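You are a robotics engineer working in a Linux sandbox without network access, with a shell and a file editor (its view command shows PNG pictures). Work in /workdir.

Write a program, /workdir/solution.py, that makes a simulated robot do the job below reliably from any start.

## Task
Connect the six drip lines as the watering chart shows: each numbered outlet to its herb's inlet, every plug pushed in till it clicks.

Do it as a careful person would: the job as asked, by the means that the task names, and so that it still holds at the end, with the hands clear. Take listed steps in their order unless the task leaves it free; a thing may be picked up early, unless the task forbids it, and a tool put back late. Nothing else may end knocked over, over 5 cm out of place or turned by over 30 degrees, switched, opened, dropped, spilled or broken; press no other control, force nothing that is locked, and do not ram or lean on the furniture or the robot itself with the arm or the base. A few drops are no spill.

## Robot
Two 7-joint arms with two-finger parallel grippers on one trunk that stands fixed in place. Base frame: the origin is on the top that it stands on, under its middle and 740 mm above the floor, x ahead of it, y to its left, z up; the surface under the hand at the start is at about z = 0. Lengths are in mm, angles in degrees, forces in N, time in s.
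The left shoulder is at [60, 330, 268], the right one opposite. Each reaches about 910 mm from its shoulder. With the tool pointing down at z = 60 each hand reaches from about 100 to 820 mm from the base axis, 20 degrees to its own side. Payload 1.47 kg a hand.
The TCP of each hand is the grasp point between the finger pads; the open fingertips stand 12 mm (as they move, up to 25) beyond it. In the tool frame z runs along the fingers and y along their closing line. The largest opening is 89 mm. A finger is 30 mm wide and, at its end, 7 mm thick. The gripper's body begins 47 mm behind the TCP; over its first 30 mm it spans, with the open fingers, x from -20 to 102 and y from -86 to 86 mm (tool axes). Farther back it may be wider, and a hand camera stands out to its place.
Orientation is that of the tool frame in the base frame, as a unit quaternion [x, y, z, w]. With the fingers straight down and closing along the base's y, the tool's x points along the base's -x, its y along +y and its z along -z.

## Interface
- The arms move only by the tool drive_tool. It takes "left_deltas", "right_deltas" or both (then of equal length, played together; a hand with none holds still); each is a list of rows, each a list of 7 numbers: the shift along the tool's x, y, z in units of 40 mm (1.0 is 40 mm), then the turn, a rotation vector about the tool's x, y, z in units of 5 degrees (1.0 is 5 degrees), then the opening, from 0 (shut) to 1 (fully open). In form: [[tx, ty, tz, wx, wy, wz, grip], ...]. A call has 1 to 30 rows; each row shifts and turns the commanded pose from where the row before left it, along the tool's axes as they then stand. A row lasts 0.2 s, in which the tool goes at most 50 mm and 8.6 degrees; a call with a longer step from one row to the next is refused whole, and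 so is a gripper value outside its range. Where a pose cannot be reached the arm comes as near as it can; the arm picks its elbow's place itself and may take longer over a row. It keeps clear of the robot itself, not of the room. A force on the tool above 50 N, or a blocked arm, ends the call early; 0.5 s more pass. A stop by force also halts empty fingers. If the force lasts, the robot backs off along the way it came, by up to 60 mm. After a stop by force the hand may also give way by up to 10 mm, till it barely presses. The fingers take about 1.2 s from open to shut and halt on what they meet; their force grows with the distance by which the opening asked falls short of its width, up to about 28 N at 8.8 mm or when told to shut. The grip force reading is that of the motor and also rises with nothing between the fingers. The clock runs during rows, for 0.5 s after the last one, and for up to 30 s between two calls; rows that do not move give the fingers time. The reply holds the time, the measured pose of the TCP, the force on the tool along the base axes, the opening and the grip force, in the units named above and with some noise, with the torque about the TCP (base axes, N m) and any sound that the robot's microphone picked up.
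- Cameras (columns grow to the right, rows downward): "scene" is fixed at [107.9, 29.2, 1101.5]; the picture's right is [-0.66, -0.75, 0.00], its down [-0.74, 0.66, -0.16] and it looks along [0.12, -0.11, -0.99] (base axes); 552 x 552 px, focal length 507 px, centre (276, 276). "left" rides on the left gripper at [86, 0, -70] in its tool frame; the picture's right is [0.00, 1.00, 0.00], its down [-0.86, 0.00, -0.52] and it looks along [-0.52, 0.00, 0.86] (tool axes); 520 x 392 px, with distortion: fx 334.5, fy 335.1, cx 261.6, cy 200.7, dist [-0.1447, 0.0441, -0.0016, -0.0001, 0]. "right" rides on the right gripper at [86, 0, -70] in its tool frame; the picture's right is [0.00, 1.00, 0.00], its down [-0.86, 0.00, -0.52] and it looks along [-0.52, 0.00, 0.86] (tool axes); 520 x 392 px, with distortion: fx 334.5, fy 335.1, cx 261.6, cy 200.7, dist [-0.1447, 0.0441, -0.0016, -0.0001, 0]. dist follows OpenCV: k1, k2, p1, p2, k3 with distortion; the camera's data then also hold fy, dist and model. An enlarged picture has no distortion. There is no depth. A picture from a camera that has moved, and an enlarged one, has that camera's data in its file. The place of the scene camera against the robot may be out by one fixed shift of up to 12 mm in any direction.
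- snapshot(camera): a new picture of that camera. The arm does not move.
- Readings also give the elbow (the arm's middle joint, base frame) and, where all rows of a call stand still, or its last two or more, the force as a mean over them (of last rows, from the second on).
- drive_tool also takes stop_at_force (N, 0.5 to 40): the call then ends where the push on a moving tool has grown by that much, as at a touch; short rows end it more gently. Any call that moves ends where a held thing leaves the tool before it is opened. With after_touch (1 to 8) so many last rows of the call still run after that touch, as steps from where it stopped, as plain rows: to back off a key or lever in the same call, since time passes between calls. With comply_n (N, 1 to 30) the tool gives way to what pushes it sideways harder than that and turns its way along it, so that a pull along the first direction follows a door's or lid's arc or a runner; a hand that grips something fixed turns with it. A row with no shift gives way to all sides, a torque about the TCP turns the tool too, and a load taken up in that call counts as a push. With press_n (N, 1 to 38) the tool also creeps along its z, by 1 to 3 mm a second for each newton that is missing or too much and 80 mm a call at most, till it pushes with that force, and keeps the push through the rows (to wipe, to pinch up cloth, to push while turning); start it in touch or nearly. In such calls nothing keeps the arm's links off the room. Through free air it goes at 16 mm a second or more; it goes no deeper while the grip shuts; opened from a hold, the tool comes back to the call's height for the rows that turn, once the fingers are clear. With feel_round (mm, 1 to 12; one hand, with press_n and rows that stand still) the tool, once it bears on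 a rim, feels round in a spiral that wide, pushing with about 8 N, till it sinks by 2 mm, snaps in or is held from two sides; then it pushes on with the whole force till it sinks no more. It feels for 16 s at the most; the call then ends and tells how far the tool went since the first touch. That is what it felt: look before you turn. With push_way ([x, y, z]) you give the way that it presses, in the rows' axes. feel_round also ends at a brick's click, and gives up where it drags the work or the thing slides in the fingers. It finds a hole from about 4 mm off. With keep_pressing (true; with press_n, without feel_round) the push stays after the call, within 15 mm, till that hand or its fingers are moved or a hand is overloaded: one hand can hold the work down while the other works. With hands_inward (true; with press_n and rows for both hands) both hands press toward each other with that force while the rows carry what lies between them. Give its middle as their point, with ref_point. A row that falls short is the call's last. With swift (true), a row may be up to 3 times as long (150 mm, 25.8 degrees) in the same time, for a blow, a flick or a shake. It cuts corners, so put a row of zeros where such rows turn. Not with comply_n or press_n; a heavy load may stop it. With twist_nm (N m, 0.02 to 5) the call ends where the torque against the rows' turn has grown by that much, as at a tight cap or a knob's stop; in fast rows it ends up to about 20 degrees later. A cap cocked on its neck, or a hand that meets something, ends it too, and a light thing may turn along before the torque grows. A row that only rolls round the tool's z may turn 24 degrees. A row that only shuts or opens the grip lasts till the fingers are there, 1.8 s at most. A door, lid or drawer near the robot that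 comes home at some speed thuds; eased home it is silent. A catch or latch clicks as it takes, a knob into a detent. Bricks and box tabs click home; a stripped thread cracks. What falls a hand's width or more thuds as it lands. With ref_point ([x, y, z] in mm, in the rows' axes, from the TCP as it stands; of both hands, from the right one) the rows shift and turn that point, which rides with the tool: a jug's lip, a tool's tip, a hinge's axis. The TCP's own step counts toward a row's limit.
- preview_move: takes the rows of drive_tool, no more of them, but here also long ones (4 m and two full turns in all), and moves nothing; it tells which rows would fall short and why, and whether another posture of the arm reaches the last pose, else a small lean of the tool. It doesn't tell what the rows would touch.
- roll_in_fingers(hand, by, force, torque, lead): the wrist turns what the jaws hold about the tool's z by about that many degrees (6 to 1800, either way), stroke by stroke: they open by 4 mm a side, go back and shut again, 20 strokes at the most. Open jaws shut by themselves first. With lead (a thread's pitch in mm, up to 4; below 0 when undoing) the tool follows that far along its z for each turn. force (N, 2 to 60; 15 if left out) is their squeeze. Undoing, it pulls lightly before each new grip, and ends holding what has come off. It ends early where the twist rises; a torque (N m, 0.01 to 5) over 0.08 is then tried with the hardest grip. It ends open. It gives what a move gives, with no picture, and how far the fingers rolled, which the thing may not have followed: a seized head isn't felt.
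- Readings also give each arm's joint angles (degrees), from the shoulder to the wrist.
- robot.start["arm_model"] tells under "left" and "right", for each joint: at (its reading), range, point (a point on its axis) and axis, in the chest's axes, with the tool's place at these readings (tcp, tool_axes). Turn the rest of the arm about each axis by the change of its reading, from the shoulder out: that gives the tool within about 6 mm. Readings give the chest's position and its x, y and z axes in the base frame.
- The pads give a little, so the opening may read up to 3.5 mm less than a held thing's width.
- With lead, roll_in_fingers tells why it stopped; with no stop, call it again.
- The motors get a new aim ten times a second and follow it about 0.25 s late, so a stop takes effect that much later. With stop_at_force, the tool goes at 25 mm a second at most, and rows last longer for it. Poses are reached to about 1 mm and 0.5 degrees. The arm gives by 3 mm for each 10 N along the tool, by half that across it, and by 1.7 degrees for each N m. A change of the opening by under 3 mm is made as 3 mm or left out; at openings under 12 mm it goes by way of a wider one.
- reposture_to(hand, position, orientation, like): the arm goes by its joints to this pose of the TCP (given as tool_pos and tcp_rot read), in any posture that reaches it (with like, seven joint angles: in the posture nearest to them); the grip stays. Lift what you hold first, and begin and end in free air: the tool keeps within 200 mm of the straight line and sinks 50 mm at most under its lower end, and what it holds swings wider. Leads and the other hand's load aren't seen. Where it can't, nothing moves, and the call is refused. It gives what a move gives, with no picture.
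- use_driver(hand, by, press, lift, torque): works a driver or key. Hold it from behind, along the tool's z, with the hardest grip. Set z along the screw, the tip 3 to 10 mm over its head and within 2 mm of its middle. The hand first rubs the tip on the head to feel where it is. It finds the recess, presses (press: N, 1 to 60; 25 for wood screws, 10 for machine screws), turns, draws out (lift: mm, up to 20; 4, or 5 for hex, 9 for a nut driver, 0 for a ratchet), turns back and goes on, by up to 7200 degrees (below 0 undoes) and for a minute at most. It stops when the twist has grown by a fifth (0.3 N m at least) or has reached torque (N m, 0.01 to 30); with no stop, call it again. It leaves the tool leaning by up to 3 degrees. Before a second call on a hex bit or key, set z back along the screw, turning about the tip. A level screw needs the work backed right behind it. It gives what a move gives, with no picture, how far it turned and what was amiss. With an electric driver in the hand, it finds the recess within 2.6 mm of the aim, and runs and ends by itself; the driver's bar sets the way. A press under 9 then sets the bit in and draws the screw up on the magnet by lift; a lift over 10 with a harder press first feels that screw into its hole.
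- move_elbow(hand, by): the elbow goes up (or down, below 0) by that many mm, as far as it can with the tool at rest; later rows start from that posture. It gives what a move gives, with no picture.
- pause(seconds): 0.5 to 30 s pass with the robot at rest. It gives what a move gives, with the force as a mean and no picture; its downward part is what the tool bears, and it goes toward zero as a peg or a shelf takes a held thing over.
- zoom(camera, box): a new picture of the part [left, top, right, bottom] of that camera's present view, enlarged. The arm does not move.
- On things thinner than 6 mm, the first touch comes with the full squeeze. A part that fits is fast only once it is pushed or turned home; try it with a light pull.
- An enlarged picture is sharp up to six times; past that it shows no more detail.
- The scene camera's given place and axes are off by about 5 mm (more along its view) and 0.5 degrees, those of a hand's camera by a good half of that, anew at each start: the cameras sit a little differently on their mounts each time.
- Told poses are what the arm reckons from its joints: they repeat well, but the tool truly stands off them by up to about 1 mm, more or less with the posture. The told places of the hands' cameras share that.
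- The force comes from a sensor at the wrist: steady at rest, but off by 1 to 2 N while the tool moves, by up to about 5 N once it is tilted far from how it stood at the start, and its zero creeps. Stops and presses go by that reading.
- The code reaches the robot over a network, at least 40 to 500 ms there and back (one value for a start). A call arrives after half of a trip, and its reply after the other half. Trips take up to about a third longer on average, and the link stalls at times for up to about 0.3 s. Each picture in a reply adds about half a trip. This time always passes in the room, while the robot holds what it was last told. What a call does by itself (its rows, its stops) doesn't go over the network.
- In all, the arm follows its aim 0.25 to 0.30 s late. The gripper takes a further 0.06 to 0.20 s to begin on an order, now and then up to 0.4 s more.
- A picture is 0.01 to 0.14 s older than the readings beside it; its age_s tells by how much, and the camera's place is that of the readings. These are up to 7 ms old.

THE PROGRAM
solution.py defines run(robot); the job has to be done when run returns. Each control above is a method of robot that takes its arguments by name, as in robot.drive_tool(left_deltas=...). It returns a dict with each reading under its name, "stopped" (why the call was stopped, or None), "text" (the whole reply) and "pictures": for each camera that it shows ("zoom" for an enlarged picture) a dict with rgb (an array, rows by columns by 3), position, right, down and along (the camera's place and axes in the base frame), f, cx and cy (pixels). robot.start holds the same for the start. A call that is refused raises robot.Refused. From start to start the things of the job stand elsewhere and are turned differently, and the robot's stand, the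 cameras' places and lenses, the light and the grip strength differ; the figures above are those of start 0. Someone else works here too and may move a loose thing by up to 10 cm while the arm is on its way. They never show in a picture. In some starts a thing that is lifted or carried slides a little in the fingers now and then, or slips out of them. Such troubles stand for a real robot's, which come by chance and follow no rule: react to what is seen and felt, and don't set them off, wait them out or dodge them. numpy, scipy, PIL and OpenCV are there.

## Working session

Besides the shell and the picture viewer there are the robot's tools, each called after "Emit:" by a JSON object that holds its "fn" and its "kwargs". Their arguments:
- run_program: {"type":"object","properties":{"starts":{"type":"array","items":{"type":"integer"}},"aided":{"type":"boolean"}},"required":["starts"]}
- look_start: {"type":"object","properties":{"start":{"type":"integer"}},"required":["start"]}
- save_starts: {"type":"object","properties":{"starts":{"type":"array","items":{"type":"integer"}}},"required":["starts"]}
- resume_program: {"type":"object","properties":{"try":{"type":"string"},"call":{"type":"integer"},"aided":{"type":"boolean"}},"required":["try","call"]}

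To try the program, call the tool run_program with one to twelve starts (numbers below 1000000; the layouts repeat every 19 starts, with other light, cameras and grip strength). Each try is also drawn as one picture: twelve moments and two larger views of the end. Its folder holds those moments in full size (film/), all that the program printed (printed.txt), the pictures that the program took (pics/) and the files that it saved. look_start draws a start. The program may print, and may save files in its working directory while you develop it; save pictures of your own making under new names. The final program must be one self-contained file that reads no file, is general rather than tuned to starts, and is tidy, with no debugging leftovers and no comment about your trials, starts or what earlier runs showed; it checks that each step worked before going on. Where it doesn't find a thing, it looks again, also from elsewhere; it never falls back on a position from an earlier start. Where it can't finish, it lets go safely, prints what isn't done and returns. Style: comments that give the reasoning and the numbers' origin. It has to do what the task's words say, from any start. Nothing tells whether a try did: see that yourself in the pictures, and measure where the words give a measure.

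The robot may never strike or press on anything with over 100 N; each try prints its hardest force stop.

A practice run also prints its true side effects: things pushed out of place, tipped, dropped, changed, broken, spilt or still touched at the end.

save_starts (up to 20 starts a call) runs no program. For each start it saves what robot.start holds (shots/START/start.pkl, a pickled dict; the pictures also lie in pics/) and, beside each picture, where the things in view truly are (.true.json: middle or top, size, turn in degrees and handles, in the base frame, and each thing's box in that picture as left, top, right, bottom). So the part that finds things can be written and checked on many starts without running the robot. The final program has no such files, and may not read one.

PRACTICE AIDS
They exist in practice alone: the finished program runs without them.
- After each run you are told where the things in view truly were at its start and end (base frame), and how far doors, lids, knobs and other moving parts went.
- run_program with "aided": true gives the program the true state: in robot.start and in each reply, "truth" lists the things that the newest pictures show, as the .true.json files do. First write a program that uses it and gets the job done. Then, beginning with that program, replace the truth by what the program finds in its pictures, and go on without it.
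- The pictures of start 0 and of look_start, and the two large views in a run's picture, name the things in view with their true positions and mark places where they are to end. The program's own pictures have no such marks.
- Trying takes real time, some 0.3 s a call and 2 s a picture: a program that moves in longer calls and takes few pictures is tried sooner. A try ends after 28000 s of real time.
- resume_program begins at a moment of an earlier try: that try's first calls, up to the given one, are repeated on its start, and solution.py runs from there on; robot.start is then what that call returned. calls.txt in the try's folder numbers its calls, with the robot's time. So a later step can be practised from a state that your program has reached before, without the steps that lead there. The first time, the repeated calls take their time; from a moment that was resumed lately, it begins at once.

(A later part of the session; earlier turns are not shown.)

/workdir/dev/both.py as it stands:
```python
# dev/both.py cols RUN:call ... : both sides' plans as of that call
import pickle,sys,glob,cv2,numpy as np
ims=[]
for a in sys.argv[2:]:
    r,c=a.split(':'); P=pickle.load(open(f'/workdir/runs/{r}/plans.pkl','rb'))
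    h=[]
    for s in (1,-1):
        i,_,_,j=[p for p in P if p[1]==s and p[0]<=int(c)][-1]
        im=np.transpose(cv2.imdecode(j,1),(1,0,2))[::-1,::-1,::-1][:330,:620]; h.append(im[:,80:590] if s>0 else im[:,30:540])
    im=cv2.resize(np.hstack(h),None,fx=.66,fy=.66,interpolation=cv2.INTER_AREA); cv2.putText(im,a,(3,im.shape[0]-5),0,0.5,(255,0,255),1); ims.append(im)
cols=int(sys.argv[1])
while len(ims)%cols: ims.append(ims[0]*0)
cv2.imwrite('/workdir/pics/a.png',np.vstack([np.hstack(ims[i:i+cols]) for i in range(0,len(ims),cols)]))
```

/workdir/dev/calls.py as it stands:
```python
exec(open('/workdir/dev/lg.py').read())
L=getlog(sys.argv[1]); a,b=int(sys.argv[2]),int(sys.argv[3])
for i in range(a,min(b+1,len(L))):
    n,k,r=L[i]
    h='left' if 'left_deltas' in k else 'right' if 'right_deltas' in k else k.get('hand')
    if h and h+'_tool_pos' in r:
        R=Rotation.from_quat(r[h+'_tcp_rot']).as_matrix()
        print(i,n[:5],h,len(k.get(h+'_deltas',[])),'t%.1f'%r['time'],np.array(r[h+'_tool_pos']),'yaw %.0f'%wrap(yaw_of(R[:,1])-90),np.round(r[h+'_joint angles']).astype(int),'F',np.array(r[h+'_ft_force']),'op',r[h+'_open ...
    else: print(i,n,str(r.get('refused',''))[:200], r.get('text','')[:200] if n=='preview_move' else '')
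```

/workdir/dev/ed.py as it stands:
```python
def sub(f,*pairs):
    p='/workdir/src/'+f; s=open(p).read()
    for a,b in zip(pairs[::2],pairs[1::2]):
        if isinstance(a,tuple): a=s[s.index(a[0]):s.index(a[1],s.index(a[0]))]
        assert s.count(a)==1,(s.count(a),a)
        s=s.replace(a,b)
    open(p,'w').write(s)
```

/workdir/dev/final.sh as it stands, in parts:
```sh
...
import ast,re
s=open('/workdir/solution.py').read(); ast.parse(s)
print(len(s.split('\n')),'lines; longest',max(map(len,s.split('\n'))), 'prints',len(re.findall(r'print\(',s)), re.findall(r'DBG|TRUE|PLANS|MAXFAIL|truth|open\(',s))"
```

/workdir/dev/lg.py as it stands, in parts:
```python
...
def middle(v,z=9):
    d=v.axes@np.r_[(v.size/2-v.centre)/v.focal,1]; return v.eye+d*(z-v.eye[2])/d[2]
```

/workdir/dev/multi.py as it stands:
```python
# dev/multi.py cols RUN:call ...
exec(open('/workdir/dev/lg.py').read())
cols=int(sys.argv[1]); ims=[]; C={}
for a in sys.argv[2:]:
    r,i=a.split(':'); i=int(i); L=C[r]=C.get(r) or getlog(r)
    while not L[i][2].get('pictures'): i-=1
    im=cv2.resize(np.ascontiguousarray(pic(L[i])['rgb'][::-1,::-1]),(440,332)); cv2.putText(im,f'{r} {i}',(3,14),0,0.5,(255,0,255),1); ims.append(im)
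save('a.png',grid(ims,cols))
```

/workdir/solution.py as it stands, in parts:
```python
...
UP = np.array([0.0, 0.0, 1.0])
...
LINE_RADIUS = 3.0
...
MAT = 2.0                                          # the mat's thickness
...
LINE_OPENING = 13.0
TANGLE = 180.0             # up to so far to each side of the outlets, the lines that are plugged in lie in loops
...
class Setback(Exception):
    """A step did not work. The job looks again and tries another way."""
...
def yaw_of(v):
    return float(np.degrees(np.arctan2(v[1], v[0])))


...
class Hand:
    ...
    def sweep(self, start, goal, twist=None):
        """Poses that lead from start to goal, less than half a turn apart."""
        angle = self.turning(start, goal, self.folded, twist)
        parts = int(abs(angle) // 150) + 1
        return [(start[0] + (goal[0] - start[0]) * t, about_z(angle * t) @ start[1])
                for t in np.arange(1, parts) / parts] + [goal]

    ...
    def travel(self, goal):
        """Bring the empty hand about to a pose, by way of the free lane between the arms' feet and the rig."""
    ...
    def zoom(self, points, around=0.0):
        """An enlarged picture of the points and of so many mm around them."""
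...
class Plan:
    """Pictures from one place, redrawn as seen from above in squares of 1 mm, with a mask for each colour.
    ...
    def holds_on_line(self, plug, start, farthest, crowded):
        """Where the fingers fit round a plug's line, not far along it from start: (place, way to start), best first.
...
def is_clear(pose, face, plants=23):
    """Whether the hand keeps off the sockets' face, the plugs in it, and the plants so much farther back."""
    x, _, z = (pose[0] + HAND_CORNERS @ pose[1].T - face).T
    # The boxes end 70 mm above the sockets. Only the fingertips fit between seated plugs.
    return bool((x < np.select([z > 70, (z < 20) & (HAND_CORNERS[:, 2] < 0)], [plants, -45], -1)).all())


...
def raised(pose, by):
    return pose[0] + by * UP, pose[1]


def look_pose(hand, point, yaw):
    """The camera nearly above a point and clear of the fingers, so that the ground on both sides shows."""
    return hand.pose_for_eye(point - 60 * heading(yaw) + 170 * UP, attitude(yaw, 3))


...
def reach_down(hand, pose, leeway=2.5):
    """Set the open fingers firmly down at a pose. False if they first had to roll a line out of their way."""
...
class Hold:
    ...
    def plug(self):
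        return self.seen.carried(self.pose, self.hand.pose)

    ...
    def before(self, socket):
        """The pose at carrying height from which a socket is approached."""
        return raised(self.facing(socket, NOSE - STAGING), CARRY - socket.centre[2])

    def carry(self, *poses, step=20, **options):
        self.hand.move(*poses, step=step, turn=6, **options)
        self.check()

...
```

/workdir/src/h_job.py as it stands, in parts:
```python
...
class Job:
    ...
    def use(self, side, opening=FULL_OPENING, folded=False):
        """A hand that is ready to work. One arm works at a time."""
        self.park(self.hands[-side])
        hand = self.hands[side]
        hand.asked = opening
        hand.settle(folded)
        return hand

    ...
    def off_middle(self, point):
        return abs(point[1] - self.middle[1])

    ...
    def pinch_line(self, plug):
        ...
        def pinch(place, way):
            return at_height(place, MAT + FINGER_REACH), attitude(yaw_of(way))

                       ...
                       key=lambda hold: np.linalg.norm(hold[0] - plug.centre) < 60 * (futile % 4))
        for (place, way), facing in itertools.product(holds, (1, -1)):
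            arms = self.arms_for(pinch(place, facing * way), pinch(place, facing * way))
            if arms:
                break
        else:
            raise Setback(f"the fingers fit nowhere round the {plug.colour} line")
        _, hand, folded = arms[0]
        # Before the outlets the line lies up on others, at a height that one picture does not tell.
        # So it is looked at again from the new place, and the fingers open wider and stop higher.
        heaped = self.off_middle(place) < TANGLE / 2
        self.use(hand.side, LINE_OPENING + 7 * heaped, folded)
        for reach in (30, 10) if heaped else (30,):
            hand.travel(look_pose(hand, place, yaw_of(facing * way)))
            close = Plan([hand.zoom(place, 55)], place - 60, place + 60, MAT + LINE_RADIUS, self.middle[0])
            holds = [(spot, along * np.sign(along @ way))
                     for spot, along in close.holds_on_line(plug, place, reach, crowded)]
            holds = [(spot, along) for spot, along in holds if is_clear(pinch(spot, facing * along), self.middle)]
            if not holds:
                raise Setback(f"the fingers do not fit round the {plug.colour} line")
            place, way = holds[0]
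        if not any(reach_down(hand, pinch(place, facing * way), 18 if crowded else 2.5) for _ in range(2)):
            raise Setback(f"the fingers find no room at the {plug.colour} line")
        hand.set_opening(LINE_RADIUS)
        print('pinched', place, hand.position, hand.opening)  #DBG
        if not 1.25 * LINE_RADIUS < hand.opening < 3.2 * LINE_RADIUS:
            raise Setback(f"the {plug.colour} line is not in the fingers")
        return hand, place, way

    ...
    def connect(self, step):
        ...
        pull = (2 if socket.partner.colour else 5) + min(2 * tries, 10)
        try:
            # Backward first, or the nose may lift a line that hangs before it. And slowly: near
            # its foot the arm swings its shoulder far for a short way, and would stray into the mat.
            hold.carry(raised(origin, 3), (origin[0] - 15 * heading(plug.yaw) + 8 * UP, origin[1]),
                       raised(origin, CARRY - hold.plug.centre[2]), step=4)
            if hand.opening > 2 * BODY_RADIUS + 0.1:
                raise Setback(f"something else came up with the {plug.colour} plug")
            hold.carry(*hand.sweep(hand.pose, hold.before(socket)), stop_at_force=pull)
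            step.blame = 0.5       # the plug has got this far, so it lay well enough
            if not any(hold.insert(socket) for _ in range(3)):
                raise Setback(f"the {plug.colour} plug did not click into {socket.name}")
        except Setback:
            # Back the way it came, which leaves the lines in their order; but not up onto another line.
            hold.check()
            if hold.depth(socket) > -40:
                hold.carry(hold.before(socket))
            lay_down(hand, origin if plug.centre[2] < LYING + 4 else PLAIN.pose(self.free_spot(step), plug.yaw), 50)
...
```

```bash
cd /workdir && python3 dev/calls.py 048_start157 31 42 | cut -c1-170; python3 dev/calls.py 048_start157 66 68 | cut -c1-170; python3 dev/multi.py 3 048_start157:32 048_start157:34 048_start157:66
```

```text
31 drive right 16 t727.0 [ 391.3 -214.9  112.6] yaw -48 [ 68 -18 -48 150 -24  44 -94] F [-0.8 -0.9 -0.1] op 19.6  
32 zoom  
33 drive right 14 t730.8 [ 365.1 -257.4  109.1] yaw -102 [ 45 -21 -32 156 -19  45 -48] F [-0.8 -0.6  0. ] op 19.6  
34 zoom  
35 drive right 11 t734.6 [ 358.5 -235.8   45.8] yaw -18 [  67  -12  -54  161  -21   27 -130] F [ 0.3 -1.5  2.1] op 19.6  
36 drive right 9 t736.8 [ 358.5 -235.4   34.9] yaw -18 [  70   -8  -56  161  -16   24 -134] F [ 1.  -1.3  4.1] op 19.9  stopped in row 7 (right hand): the force on the to
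37 drive right 1 t737.7 [ 358.5 -235.1   34. ] yaw -18 [  70   -8  -56  161  -16   24 -133] F [ 1.7 -1.3  5.4] op 19.9  
38 drive right 1 t739.0 [ 357.8 -235.6   33.5] yaw -18 [  70   -8  -56  161  -16   24 -134] F [1.6 0.2 3.4] op 4.4  
39 drive right 30 t750.9 [ 273.5 -395.8  126. ] yaw -18 [  26  -62  -47  169  -43   70 -145] F [-0.8 -0.8  0.1] op 4.0  
40 drive right 10 t755.5 [ 268.  -405.3   38.5] yaw -18 [  28  -45  -67  174  -62   47 -142] F [-0.9 -0.9  0.1] op 4.0  
41 drive right 1 t756.8 [ 268.  -405.3   38.5] yaw -18 [  28  -45  -67  174  -62   47 -142] F [-0.9 -0.9  0.2] op 20.7  
42 drive right 7 t759.0 [ 268.1 -405.2   88.7] yaw -18 [  24  -58  -55  172  -51   63 -146] F [-0.9 -0.9  0.1] op 20.7  
66 zoom  
67 drive right 8 t813.1 [ 360.2 -149.4   54.2] yaw -31 [  53   -3  -22  154   -3   28 -115] F [ 0.1 -3.   3.5] op 19.9  stopped in row 8 (right hand): the force on the to
68 drive right 1 t814.1 [ 359.7 -149.7   54.3] yaw -32 [  53   -3  -22  154   -3   29 -115] F [ 0.9 -2.5  4.2] op 20.3  
```

View /workdir/pics/a.png

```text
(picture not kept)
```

```bash
cd /workdir && python3 - <<'E'
exec(open('/workdir/dev/ed.py').read())
sub('h_job.py',('''        # Before the outlets the line lies up on others''','''        if not any(reach_down(hand, pinch('''),
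'''        # Before the outlets the line lies up on others, at a height that one picture does not tell. There
        # the fingers open wider, and only a piece that runs along the line of sight is seen where it is.
        heaped = self.off_middle(place) < TANGLE / 2
        self.use(hand.side, LINE_OPENING + 7 * heaped, folded).travel(look_pose(hand, place, yaw_of(facing * way)))
        close = Plan([hand.zoom(place, 55)], place - 60, place + 60, MAT + LINE_RADIUS, self.middle[0])
        holds = [(spot, along * np.sign(along @ way)) for spot, along in close.holds_on_line(plug, place, 30, crowded)
                 if abs(along @ way) > 0.9 * heaped]
        holds = [(spot, along) for spot, along in holds if is_clear(pinch(spot, facing * along), self.middle)]
        if not holds:
            raise Setback(f"the fingers do not fit round the {plug.colour} line")
        place, way = holds[0]
''')
E
sh dev/build.sh; rm -rf src_048; cp -r src src_048
python3 - <<'E'
s=open('/workdir/solution.py').read()
old="            hold.carry(*hand.sweep(hand.pose, hold.before(socket)), stop_at_force=pull)\n"
assert s.count(old)==1
s=s.replace(old,'''            V = int(self.link.robot.start['pictures']['scene']['rgb'].astype(int).sum()) % 3; print('VARIANT', V)
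            a, b = hand.pose, hold.before(socket)
            if V == 0:      # high arc, late descent
                a2 = (a[0] + 0.15 * (b[0] - a[0]) + 80 * UP, a[1]); b2 = raised(b, 80)
                way = [a2, *hand.sweep(a2, b2), b]
            elif V == 1:    # early turn, low
                m = (a[0] + 0.3 * (b[0] - a[0]), b[1]); way = [*hand.sweep(a, m), b]
            else:           # early turn, high
                m = (a[0] + 0.3 * (b[0] - a[0]) + 60 * UP, b[1]); way = [*hand.sweep(a, m), raised(b, 60), b]
            hold.carry(*way, stop_at_force=pull)
''')
s+='''
_b = Job.best_step
def _c(self):
    if sum(bool(s.colour) for s in self.sockets) >= 2: raise KeyboardInterrupt
    return _b(self)
Job.best_step = _c
_w = Job.work
def _work(self):
    try: _w(self)
    except KeyboardInterrupt: pass
Job.work = _work
'''
open('/workdir/solution.py','w').write(s)
E
```

```text
undefined set() set()
unused set()
long [] lines 1730
```

Emit:
{"fn": "run_program", "kwargs": {"starts": [157,138,131,141,168,120,164,150,155,156,159,160], "aided": true}}

```text
start 157: the program ran to its end; ended at 311 s after 152 calls; force stops 0; side effects: none; picture: runs/049_start157/film.png
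truly, at the start (base frame, mm): red drip line middle [217.0, -195.0, 5.0]; red plug middle [217.0, 112.0, 9.0], turned -110.0 degrees; blue drip line middle [240.0, -123.0, 5.0]; blue plug middle [238.0, 184.0, 9.0], turned -125.0 degrees; blue plug middle [243.0, -430.0, 9.0], turned -108.0 degrees; yellow drip line middle [256.0, -190.0, 5.0]; yellow plug middle [260.0, 117.0, 9.0], turned -38.0 degrees; yellow plug middle [252.0, -497.0, 9.0], turned -112.0 degrees; green drip line middle [298.0, -182.0, 5.0]; green plug middle [301.0, 125.0, 9.0], turned -81.0 degrees; green plug middle [294.0, -489.0, 9.0], turned -74.0 degrees; orange drip line middle [338.0, -194.0, 5.0]; orange plug middle [341.0, 113.0, 9.0], turned 63.0 degrees; orange plug middle [343.0, -501.0, 9.0], turned 94.0 degrees; white drip line middle [363.0, -126.0, 5.0]; white plug middle [362.0, 181.0, 9.0], turned -79.0 degrees
truly, at the end (base frame, mm): red drip line middle [217.0, -195.0, 5.0]; red plug middle [217.0, 112.0, 9.0], turned -110.0 degrees; red plug middle [217.0, -502.0, 9.0], turned -45.0 degrees; blue drip line middle [240.0, -123.0, 5.0]; blue plug middle [238.0, 184.0, 9.0], turned -125.0 degrees; blue plug middle [243.0, -430.0, 9.0], turned -108.0 degrees; yellow drip line middle [256.0, -190.0, 5.0]; yellow plug middle [260.0, 117.0, 9.0], turned -38.0 degrees; yellow plug middle [252.0, -497.0, 9.0], turned -112.0 degrees; green drip line middle [298.0, -182.0, 5.0]; green plug middle [301.0, 125.0, 9.0], turned -73.0 degrees; green plug middle [294.0, -489.0, 9.0], turned -73.0 degrees; orange drip line middle [333.0, -134.0, 22.0]; orange plug middle [321.0, 107.0, 10.0], turned -4.0 degrees; orange plug middle [428.0, -142.0, 42.0], turned -139.0 degrees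; white drip line middle [327.0, -271.0, 16.0]

start 138: the program ran to its end; ended at 278 s after 128 calls; force stops 0; side effects: none; picture: runs/049_start138/film.png
truly, at the start (base frame, mm): red drip line middle [217.0, -195.0, 5.0]; red plug middle [217.0, 112.0, 9.0], turned -110.0 degrees; red plug middle [217.0, -502.0, 9.0], turned -45.0 degrees; blue drip line middle [240.0, -123.0, 5.0]; blue plug middle [238.0, 184.0, 9.0], turned -125.0 degrees; blue plug middle [243.0, -430.0, 9.0], turned -108.0 degrees; yellow drip line middle [256.0, -190.0, 5.0]; yellow plug middle [260.0, 117.0, 9.0], turned -38.0 degrees; yellow plug middle [252.0, -497.0, 9.0], turned -112.0 degrees; green drip line middle [298.0, -182.0, 5.0]; green plug middle [301.0, 125.0, 9.0], turned -81.0 degrees; green plug middle [294.0, -489.0, 9.0], turned -74.0 degrees; orange drip line middle [338.0, -194.0, 5.0]; orange plug middle [341.0, 113.0, 9.0], turned 63.0 degrees; orange plug middle [343.0, -501.0, 9.0], turned 94.0 degrees; white drip line middle [363.0, -126.0, 5.0]
truly, at the end (base frame, mm): red drip line middle [217.0, -195.0, 5.0]; red plug middle [217.0, 112.0, 9.0], turned -106.0 degrees; red plug middle [217.0, -502.0, 9.0], turned -50.0 degrees; blue drip line middle [240.0, -123.0, 5.0]; blue plug middle [238.0, 184.0, 9.0], turned -130.0 degrees; blue plug middle [243.0, -430.0, 9.0], turned -85.0 degrees; yellow drip line middle [256.0, -190.0, 5.0]; yellow plug middle [260.0, 117.0, 9.0], turned -49.0 degrees; yellow plug middle [252.0, -497.0, 9.0], turned -107.0 degrees; green drip line middle [298.0, -182.0, 5.0]; green plug middle [301.0, 125.0, 9.0], turned -64.0 degrees; green plug middle [294.0, -489.0, 9.0], turned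 -70.0 degrees; orange drip line middle [328.0, -121.0, 25.0]; orange plug middle [317.0, 111.0, 10.0], turned -85.0 degrees; orange plug middle [428.0, -142.0, 42.0], turned 22.0 degrees; white drip line middle [226.0, -326.0, 12.0]

start 131: the program ran to its end; ended at 267 s after 126 calls; force stops 0; side effects: none; picture: runs/049_start131/film.png
truly, at the start (base frame, mm): red drip line middle [203.0, -53.0, 5.0]; red plug middle [203.0, 254.0, 9.0], turned -105.0 degrees; red plug middle [204.0, -360.0, 9.0], turned -45.0 degrees; blue drip line middle [239.0, -23.0, 5.0]; blue plug middle [238.0, 284.0, 9.0], turned -136.0 degrees; blue plug middle [239.0, -330.0, 9.0], turned -100.0 degrees; yellow drip line middle [268.0, -108.0, 5.0]; yellow plug middle [269.0, 199.0, 9.0], turned -44.0 degrees; yellow plug middle [268.0, -415.0, 9.0], turned -112.0 degrees; green drip line middle [323.0, -28.0, 5.0]; green plug middle [330.0, 279.0, 9.0], turned -74.0 degrees; green plug middle [315.0, -335.0, 9.0], turned -75.0 degrees; orange drip line middle [351.0, -111.0, 5.0]; orange plug middle [340.0, 196.0, 9.0], turned -40.0 degrees; orange plug middle [364.0, -418.0, 9.0], turned -157.0 degrees; white drip line middle [370.0, -25.0, 5.0]
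truly, at the end (base frame, mm): red drip line middle [203.0, -53.0, 5.0]; red plug middle [203.0, 254.0, 9.0], turned -107.0 degrees; red plug middle [204.0, -360.0, 9.0], turned -45.0 degrees; blue drip line middle [239.0, -23.0, 5.0]; blue plug middle [238.0, 284.0, 9.0], turned -130.0 degrees; blue plug middle [239.0, -330.0, 9.0], turned -96.0 degrees; yellow drip line middle [268.0, -108.0, 5.0]; yellow plug middle [269.0, 199.0, 9.0], turned -48.0 degrees; yellow plug middle [268.0, -415.0, 9.0], turned -107.0 degrees; green drip line middle [323.0, -28.0, 5.0]; green plug middle [330.0, 279.0, 9.0], turned 30.0 degrees; green plug middle [315.0, -335.0, 9.0], turned -66.0 degrees; orange drip line middle [332.0, -26.0, 28.0]; orange plug middle [337.0, 200.0, 10.0], turned -5.0 degrees; orange plug middle [428.0, -42.0, 42.0], turned 129.0 degrees; white drip line middle [241.0, -246.0, 13.0]

start 141: the program ran to its end; ended at 201 s after 106 calls; force stops 0; side effects: none; picture: runs/049_start141/film.png
truly, at the start (base frame, mm): red drip line middle [213.0, -107.0, 5.0]; red plug middle [206.0, 200.0, 9.0], turned -104.0 degrees; red plug middle [219.0, -414.0, 9.0], turned -44.0 degrees; blue drip line middle [243.0, -25.0, 5.0]; blue plug middle [240.0, 282.0, 9.0], turned -136.0 degrees; blue plug middle [246.0, -333.0, 9.0], turned -100.0 degrees; yellow drip line middle [276.0, -93.0, 5.0]; yellow plug middle [278.0, 215.0, 9.0], turned -44.0 degrees; yellow plug middle [273.0, -400.0, 9.0], turned -112.0 degrees; green drip line middle [318.0, -14.0, 5.0]; green plug middle [319.0, 293.0, 9.0], turned -77.0 degrees; green plug middle [317.0, -321.0, 9.0], turned -78.0 degrees; orange drip line middle [332.0, -85.0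, 5.0]; orange plug middle [334.0, 222.0, 9.0], turned -41.0 degrees; orange plug middle [330.0, -392.0, 9.0], turned -110.0 degrees; white drip line middle [370.0, -25.0, 5.0]
truly, at the end (base frame, mm): red drip line middle [213.0, -107.0, 5.0]; red plug middle [206.0, 200.0, 9.0], turned -104.0 degrees; red plug middle [219.0, -414.0, 9.0], turned -44.0 degrees; blue drip line middle [243.0, -25.0, 5.0]; blue plug middle [240.0, 282.0, 9.0], turned -136.0 degrees; blue plug middle [246.0, -333.0, 9.0], turned -100.0 degrees; yellow drip line middle [276.0, -93.0, 5.0]; yellow plug middle [278.0, 215.0, 9.0], turned -43.0 degrees; yellow plug middle [273.0, -400.0, 9.0], turned -106.0 degrees; green drip line middle [317.0, -14.0, 5.0]; green plug middle [319.0, 293.0, 9.0], turned 5.0 degrees; green plug middle [317.0, -321.0, 9.0], turned -65.0 degrees; orange drip line middle [320.0, -13.0, 24.0]; orange plug middle [328.0, 218.0, 10.0], turned -175.0 degrees; orange plug middle [428.0, -42.0, 42.0], turned -123.0 degrees; white drip line middle [339.0, -101.0, 18.0]

start 168: the program ran to its end; ended at 313 s after 155 calls; force stops 0; side effects: none; picture: runs/049_start168/film.png
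truly, at the start (base frame, mm): red drip line middle [203.0, -107.0, 5.0]; red plug middle [201.0, 200.0, 9.0], turned -105.0 degrees; red plug middle [204.0, -414.0, 9.0], turned -52.0 degrees; blue drip line middle [228.0, -25.0, 5.0]; blue plug middle [221.0, 283.0, 9.0], turned -137.0 degrees; blue plug middle [235.0, -332.0, 9.0], turned -60.0 degrees; yellow drip line middle [279.0, -98.0, 5.0]; yellow plug middle [274.0, 208.0, 9.0], turned -42.0 degrees; yellow plug middle [308.0, -402.0, 9.0], turned -85.0 degrees; green drip line middle [279.0, -6.0, 7.0]; green plug middle [285.0, 298.0, 9.0], turned -29.0 degrees; green plug middle [192.0, -290.0, 9.0], turned -122.0 degrees; orange drip line middle [326.0, -99.0, 5.0]; orange plug middle [319.0, 208.0, 9.0], turned -60.0 degrees; orange plug middle [332.0, -406.0, 9.0], turned -102.0 degrees; white drip line middle [350.0, -22.0, 5.0]
truly, at the end (base frame, mm): red drip line middle [203.0, -107.0, 5.0]; red plug middle [201.0, 200.0, 9.0], turned -105.0 degrees; red plug middle [204.0, -414.0, 9.0], turned -52.0 degrees; blue drip line middle [228.0, -25.0, 5.0]; blue plug middle [221.0, 283.0, 9.0], turned -137.0 degrees; blue plug middle [235.0, -332.0, 9.0], turned -60.0 degrees; yellow drip line middle [279.0, -98.0, 5.0]; yellow plug middle [274.0, 208.0, 9.0], turned -53.0 degrees; yellow plug middle [304.0, -403.0, 9.0], turned -94.0 degrees; green drip line middle [279.0, -5.0, 7.0]; green plug middle [285.0, 298.0, 9.0], turned -81.0 degrees; green plug middle [192.0, -290.0, 9.0], turned -123.0 degrees; orange drip line middle [303.0, -67.0, 20.0]; orange plug middle [303.0, 115.0, 9.0], turned -171.0 degrees; orange plug middle [428.0, -42.0, 41.0], turned -170.0 degrees; white drip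 line middle [327.0, -101.0, 18.0]

start 120: the program ran to its end; ended at 231 s after 126 calls; force stops 0; side effects: none; picture: runs/049_start120/film.png
truly, at the start (base frame, mm): red drip line middle [205.0, 5.0, 5.0]; red plug middle [205.0, 312.0, 9.0], turned -113.0 degrees; red plug middle [205.0, -302.0, 9.0], turned -46.0 degrees; blue drip line middle [228.0, 92.0, 5.0]; blue plug middle [236.0, 399.0, 9.0], turned -141.0 degrees; blue plug middle [220.0, -215.0, 9.0], turned -97.0 degrees; yellow drip line middle [266.0, -12.0, 5.0]; yellow plug middle [279.0, 295.0, 9.0], turned -43.0 degrees; yellow plug middle [254.0, -319.0, 9.0], turned -112.0 degrees; green drip line middle [301.0, 66.0, 5.0]; green plug middle [306.0, 373.0, 9.0], turned -77.0 degrees; green plug middle [296.0, -241.0, 9.0], turned -79.0 degrees; orange drip line middle [330.0, -5.0, 5.0]; orange plug middle [321.0, 302.0, 9.0], turned -39.0 degrees; orange plug middle [340.0, -312.0, 9.0], turned -108.0 degrees; white drip line middle [359.0, 62.0, 5.0]
truly, at the end (base frame, mm): red drip line middle [205.0, 5.0, 5.0]; red plug middle [205.0, 312.0, 9.0], turned -105.0 degrees; red plug middle [205.0, -302.0, 9.0], turned -48.0 degrees; blue drip line middle [228.0, 92.0, 5.0]; blue plug middle [236.0, 399.0, 9.0], turned -133.0 degrees; blue plug middle [220.0, -215.0, 9.0], turned 179.0 degrees; yellow drip line middle [266.0, -12.0, 5.0]; yellow plug middle [279.0, 295.0, 9.0], turned -49.0 degrees; yellow plug middle [254.0, -319.0, 9.0], turned 111.0 degrees; green drip line middle [301.0, 66.0, 5.0]; green plug middle [306.0, 373.0, 9.0], turned -17.0 degrees; green plug middle [296.0, -241.0, 9.0], turned -82.0 degrees; orange drip line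 middle [321.0, 76.0, 31.0]; orange plug middle [314.0, 307.0, 11.0], turned -17.0 degrees; orange plug middle [428.0, 58.0, 42.0], turned -60.0 degrees; white drip line middle [272.0, -133.0, 16.0]

start 164: the program ran to its end; ended at 227 s after 123 calls; force stops 0; side effects: none; picture: runs/049_start164/film.png
truly, at the start (base frame, mm): red drip line middle [217.0, -108.0, 5.0]; red plug middle [197.0, 198.0, 9.0], turned -105.0 degrees; red plug middle [232.0, -415.0, 9.0], turned -32.0 degrees; blue drip line middle [239.0, -3.0, 7.0]; blue plug middle [210.0, 300.0, 9.0], turned -123.0 degrees; blue plug middle [347.0, -280.0, 9.0], turned -50.0 degrees; yellow drip line middle [261.0, -69.0, 5.0]; yellow plug middle [251.0, 238.0, 9.0], turned -43.0 degrees; yellow plug middle [271.0, -376.0, 9.0], turned -103.0 degrees; green drip line middle [299.0, -23.0, 5.0]; green plug middle [295.0, 284.0, 9.0], turned -72.0 degrees; green plug middle [295.0, -330.0, 9.0], turned -74.0 degrees; orange drip line middle [323.0, -102.0, 5.0]; orange plug middle [342.0, 205.0, 9.0], turned -50.0 degrees; orange plug middle [304.0, -408.0, 9.0], turned -93.0 degrees; white drip line middle [367.0, -25.0, 5.0]
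truly, at the end (base frame, mm): red drip line middle [217.0, -108.0, 5.0]; red plug middle [197.0, 198.0, 9.0], turned -116.0 degrees; red plug middle [232.0, -415.0, 9.0], turned -42.0 degrees; blue drip line middle [263.0, 1.0, 8.0]; blue plug middle [210.0, 300.0, 9.0], turned -82.0 degrees; blue plug middle [338.0, -293.0, 9.0], turned -33.0 degrees; yellow drip line middle [261.0, -69.0, 5.0]; yellow plug middle [251.0, 238.0, 9.0], turned -45.0 degrees; yellow plug middle [270.0, -376.0, 9.0], turned -104.0 degrees; green drip line middle [317.0, 13.0, 19.0]; green plug middle [284.0, 277.0, 10.0], turned -1.0 degrees; green plug middle [428.0, -42.0, 42.0], turned 156.0 degrees; orange drip line middle [327.0, -102.0, 5.0]; orange plug middle [342.0, 205.0, 9.0], turned -48.0 degrees; orange plug middle [307.0, -407.0, 9.0], turned -80.0 degrees; white drip line middle [274.0, -74.0, 16.0]

start 150: the program ran to its end; ended at 190 s after 106 calls; force stops 0; side effects: none; picture: runs/049_start150/film.png
truly, at the start (base frame, mm): red drip line middle [203.0, -53.0, 5.0]; red plug middle [203.0, 254.0, 9.0], turned -105.0 degrees; red plug middle [204.0, -360.0, 9.0], turned -45.0 degrees; blue drip line middle [239.0, -23.0, 5.0]; blue plug middle [238.0, 284.0, 9.0], turned -136.0 degrees; blue plug middle [239.0, -330.0, 9.0], turned -100.0 degrees; yellow drip line middle [268.0, -108.0, 5.0]; yellow plug middle [269.0, 199.0, 9.0], turned -44.0 degrees; yellow plug middle [268.0, -415.0, 9.0], turned -112.0 degrees; green drip line middle [323.0, -28.0, 5.0]; green plug middle [330.0, 279.0, 9.0], turned -74.0 degrees; green plug middle [315.0, -335.0, 9.0], turned -75.0 degrees; orange drip line middle [351.0, -111.0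, 5.0]; orange plug middle [340.0, 196.0, 9.0], turned -40.0 degrees; orange plug middle [364.0, -418.0, 9.0], turned -157.0 degrees; white drip line middle [370.0, -25.0, 5.0]
truly, at the end (base frame, mm): red drip line middle [203.0, -53.0, 5.0]; red plug middle [203.0, 254.0, 9.0], turned -105.0 degrees; red plug middle [204.0, -360.0, 9.0], turned -45.0 degrees; blue drip line middle [239.0, -23.0, 5.0]; blue plug middle [238.0, 284.0, 9.0], turned -136.0 degrees; blue plug middle [239.0, -330.0, 9.0], turned -100.0 degrees; yellow drip line middle [268.0, -108.0, 5.0]; yellow plug middle [269.0, 199.0, 9.0], turned -89.0 degrees; yellow plug middle [268.0, -415.0, 9.0], turned -91.0 degrees; green drip line middle [323.0, -28.0, 5.0]; green plug middle [330.0, 279.0, 9.0], turned -68.0 degrees; green plug middle [315.0, -335.0, 9.0], turned -79.0 degrees; orange drip line middle [328.0, -29.0, 20.0]; orange plug middle [307.0, 186.0, 9.0], turned -156.0 degrees; orange plug middle [428.0, -42.0, 42.0], turned -111.0 degrees; white drip line middle [341.0, -102.0, 19.0]

start 155: the program ran to its end; ended at 250 s after 128 calls; force stops 0; side effects: none; picture: runs/049_start155/film.png
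truly, at the start (base frame, mm): red drip line middle [205.0, -195.0, 5.0]; red plug middle [205.0, 112.0, 9.0], turned -103.0 degrees; red plug middle [205.0, -502.0, 9.0], turned -2.0 degrees; blue drip line middle [239.0, -109.0, 5.0]; blue plug middle [245.0, 198.0, 9.0], turned -142.0 degrees; blue plug middle [207.0, -412.0, 14.0], turned 34.0 degrees; yellow drip line middle [253.0, -208.0, 5.0]; yellow plug middle [265.0, 99.0, 9.0], turned -43.0 degrees; yellow plug middle [240.0, -515.0, 9.0], turned -98.0 degrees; green drip line middle [308.0, -129.0, 5.0]; green plug middle [321.0, 178.0, 9.0], turned -69.0 degrees; green plug middle [295.0, -436.0, 9.0], turned -76.0 degrees; orange drip line middle [333.0, -202.0, 5.0]; orange plug middle [343.0, 104.0, 9.0], turned -40.0 degrees; orange plug middle [340.0, -509.0, 9.0], turned -112.0 degrees; white drip line middle [363.0, -123.0, 5.0]
truly, at the end (base frame, mm): red drip line middle [205.0, -195.0, 5.0]; red plug middle [205.0, 112.0, 9.0], turned -105.0 degrees; red plug middle [205.0, -502.0, 9.0], turned 69.0 degrees; blue drip line middle [239.0, -109.0, 5.0]; blue plug middle [245.0, 198.0, 9.0], turned -155.0 degrees; blue plug middle [208.0, -413.0, 14.0], turned 22.0 degrees; yellow drip line middle [253.0, -208.0, 5.0]; yellow plug middle [265.0, 99.0, 9.0], turned -50.0 degrees; yellow plug middle [240.0, -515.0, 9.0], turned 125.0 degrees; green drip line middle [308.0, -129.0, 5.0]; green plug middle [321.0, 178.0, 9.0], turned 80.0 degrees; green plug middle [296.0, -436.0, 9.0], turned -65.0 degrees; orange drip line middle [324.0, -119.0, 33.0]; orange plug middle [327.0, 111.0, 12.0], turned -12.0 degrees; orange plug middle [428.0, -142.0, 42.0], turned 88.0 degrees; white drip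 line middle [271.0, -336.0, 15.0]

start 156: the program ran to its end; ended at 247 s after 141 calls; force stops 0; side effects: none; picture: runs/049_start156/film.png
truly, at the start (base frame, mm): red drip line middle [216.0, -59.0, 5.0]; red plug middle [205.0, 247.0, 9.0], turned -96.0 degrees; red plug middle [227.0, -366.0, 9.0], turned -44.0 degrees; blue drip line middle [231.0, 23.0, 5.0]; blue plug middle [223.0, 330.0, 9.0], turned -132.0 degrees; blue plug middle [239.0, -284.0, 9.0], turned -96.0 degrees; yellow drip line middle [268.0, -1.0, 5.0]; yellow plug middle [265.0, 306.0, 9.0], turned -40.0 degrees; yellow plug middle [271.0, -309.0, 9.0], turned -113.0 degrees; green drip line middle [304.0, 25.0, 5.0]; green plug middle [304.0, 332.0, 9.0], turned -70.0 degrees; green plug middle [304.0, -282.0, 9.0], turned -65.0 degrees; orange drip line middle [328.0, -39.0, 5.0]; orange plug middle [325.0, 268.0, 9.0], turned -40.0 degrees; orange plug middle [331.0, -346.0, 9.0], turned -113.0 degrees; white drip line middle [367.0, -1.0, 5.0]
truly, at the end (base frame, mm): red drip line middle [216.0, -59.0, 5.0]; red plug middle [205.0, 247.0, 9.0], turned -96.0 degrees; red plug middle [227.0, -366.0, 9.0], turned -44.0 degrees; blue drip line middle [231.0, 23.0, 5.0]; blue plug middle [223.0, 330.0, 9.0], turned -132.0 degrees; blue plug middle [239.0, -284.0, 9.0], turned -96.0 degrees; yellow drip line middle [268.0, -1.0, 5.0]; yellow plug middle [265.0, 306.0, 9.0], turned -39.0 degrees; yellow plug middle [271.0, -309.0, 9.0], turned -115.0 degrees; green drip line middle [304.0, 25.0, 5.0]; green plug middle [304.0, 332.0, 9.0], turned -45.0 degrees; green plug middle [304.0, -282.0, 9.0], turned -74.0 degrees; orange drip line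 middle [312.0, 15.0, 25.0]; orange plug middle [312.0, 234.0, 10.0], turned -174.0 degrees; orange plug middle [428.0, 8.0, 42.0], turned -90.0 degrees; white drip line middle [347.0, -64.0, 20.0]

start 159: the program ran to its end; ended at 196 s after 103 calls; force stops 0; side effects: none; picture: runs/049_start159/film.png
truly, at the start (base frame, mm): red drip line middle [205.0, 20.0, 5.0]; red plug middle [203.0, 327.0, 9.0], turned -98.0 degrees; red plug middle [206.0, -287.0, 9.0], turned -46.0 degrees; blue drip line middle [219.0, 92.0, 5.0]; blue plug middle [215.0, 399.0, 9.0], turned -133.0 degrees; blue plug middle [222.0, -215.0, 9.0], turned -97.0 degrees; yellow drip line middle [260.0, 4.0, 5.0]; yellow plug middle [260.0, 311.0, 9.0], turned -41.0 degrees; yellow plug middle [260.0, -303.0, 9.0], turned -110.0 degrees; green drip line middle [278.0, 87.0, 5.0]; green plug middle [272.0, 394.0, 9.0], turned -75.0 degrees; green plug middle [285.0, -220.0, 9.0], turned -77.0 degrees; orange drip line middle [336.0, -6.0, 8.0]; orange plug middle [329.0, 299.0, 10.0], turned 5.0 degrees; orange plug middle [350.0, -312.0, 9.0], turned -168.0 degrees; white drip line middle [339.0, 53.0, 5.0]
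truly, at the end (base frame, mm): red drip line middle [205.0, 20.0, 5.0]; red plug middle [203.0, 327.0, 9.0], turned -98.0 degrees; red plug middle [206.0, -287.0, 9.0], turned -46.0 degrees; blue drip line middle [219.0, 92.0, 5.0]; blue plug middle [215.0, 399.0, 9.0], turned -133.0 degrees; blue plug middle [222.0, -215.0, 9.0], turned -97.0 degrees; yellow drip line middle [260.0, 4.0, 5.0]; yellow plug middle [260.0, 311.0, 9.0], turned -41.0 degrees; yellow plug middle [260.0, -303.0, 9.0], turned -110.0 degrees; green drip line middle [278.0, 87.0, 5.0]; green plug middle [272.0, 394.0, 9.0], turned -70.0 degrees; green plug middle [285.0, -220.0, 9.0], turned -139.0 degrees; orange drip line middle [316.0, 76.0, 20.0]; orange plug middle [299.0, 294.0, 9.0], turned 11.0 degrees; white drip line middle [326.0, -11.0, 21.0]; white plug middle [428.0, 22.0, 42.0], turned 153.0 degrees

start 160: the program ran to its end; ended at 364 s after 188 calls; force stops 1, the hardest at 83 N; side effects: none; picture: runs/049_start160/film.png
truly, at the start (base frame, mm): red drip line middle [213.0, -107.0, 5.0]; red plug middle [206.0, 200.0, 9.0], turned -104.0 degrees; red plug middle [219.0, -414.0, 9.0], turned -44.0 degrees; blue drip line middle [243.0, -25.0, 5.0]; blue plug middle [240.0, 282.0, 9.0], turned -136.0 degrees; blue plug middle [246.0, -333.0, 9.0], turned -100.0 degrees; yellow drip line middle [276.0, -93.0, 5.0]; yellow plug middle [278.0, 215.0, 9.0], turned -44.0 degrees; yellow plug middle [273.0, -400.0, 9.0], turned -112.0 degrees; green drip line middle [318.0, -14.0, 5.0]; green plug middle [319.0, 293.0, 9.0], turned -77.0 degrees; green plug middle [317.0, -321.0, 9.0], turned -78.0 degrees; orange drip line middle [332.0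, -85.0, 5.0]; orange plug middle [334.0, 222.0, 9.0], turned -41.0 degrees; orange plug middle [330.0, -392.0, 9.0], turned -110.0 degrees; white drip line middle [370.0, -25.0, 5.0]
truly, at the end (base frame, mm): red drip line middle [212.0, -107.0, 5.0]; red plug middle [206.0, 200.0, 9.0], turned 71.0 degrees; red plug middle [219.0, -414.0, 9.0], turned -46.0 degrees; blue drip line middle [243.0, -26.0, 5.0]; blue plug middle [240.0, 281.0, 9.0], turned -145.0 degrees; blue plug middle [246.0, -333.0, 9.0], turned -94.0 degrees; yellow drip line middle [276.0, -93.0, 5.0]; yellow plug middle [278.0, 215.0, 9.0], turned -45.0 degrees; yellow plug middle [273.0, -400.0, 9.0], turned -109.0 degrees; green drip line middle [312.0, -101.0, 19.0]; green plug middle [428.0, -78.0, 42.0], turned 121.0 degrees; green plug middle [311.0, -332.0, 10.0], turned 159.0 degrees; orange drip line middle [200.0, -3.0, 12.0]; orange plug middle [235.0, 164.0, 14.0], turned 17.0 degrees; orange plug middle [428.0, -42.0, 42.0], turned 176.0 degrees; white drip line middle [356.0, 49.0, 5.0]
```

```bash
cd /workdir; L=$(for d in runs/049_start*; do echo "$(grep -m1 VARIANT $d/printed.txt | awk '{print $NF}') ${d#runs/}"; done | sort); echo $L; python3 dev/both.py 2 $(echo "$L" | awk '{print $2":5000"}'); grep -E "STEP|Trying" runs/049_start160/printed.txt | cut -c1-120; python3 dev/calls.py 049_start160 0 187 | grep -B3 -A1 "its limit" | cut -c1-210
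```

```text
0 049_start156 0 049_start157 0 049_start159 0 049_start168 1 049_start120 1 049_start131 1 049_start138 1 049_start155 1 049_start160 1 049_start164 2 049_start141 2 049_start150
[32] STEP t=56 shift white [371. 283.   9.] ('outlet 4 from the left', 'left', False) -90 12
[53] STEP t=99 connect orange [ 330. -393.    9.] ('outlet 3 from the left', 'right', False) 0 7.0
[88] STEP t=169 shift orange [332. 242.   9.] ('inlet 1 from the left', 'left', False) -90 12
[108] STEP t=208 shift orange [343. 235.   9.] ('inlet 1 from the left', 'left', False) 0 25
[129] STEP t=251 connect white [333. 358.   9.] ('outlet 4 from the left', 'left', False) 0 7.0
[140] Trying again: the white plug has slipped out of the fingers.
[149] STEP t=286 connect green [318. 294.   9.] ('outlet 4 from the left', 'left', False) 0 7.0
137 drive left 9 t268.8 [334.5 343.5  28.7] yaw 95 [ 43 -13 -49 166 -37  28 -57] F [0.1 0.  0.9] op 20.8  stopped in row 9 (left hand): the force on the tool changed by as much as was asked; the commanded pose 
138 drive left 1 t269.7 [334.8 343.6  28.6] yaw 95 [ 43 -13 -49 166 -37  27 -57] F [-1.5  1.   6.9] op 20.8  
139 drive left 1 t271.1 [335.5 343.4  29. ] yaw 95 [ 43 -13 -49 166 -37  27 -57] F [-0.8  1.1  7.5] op 16.1  
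140 drive left 18 t272.6 [341.1 337.7  38.5] yaw 95 [ 43 -15 -47 165 -36  30 -56] F [1.1 0.7 3. ] op 0.0  stopped in row 4 (left hand): the force on the tool passed its limit at 83 N (the readings are from afte
141 drive left 1 t273.9 [339.8 337.7  37.2] yaw 95 [ 43 -15 -47 165 -37  29 -56] F [-0.2  0.6  0. ] op 20.8  
```

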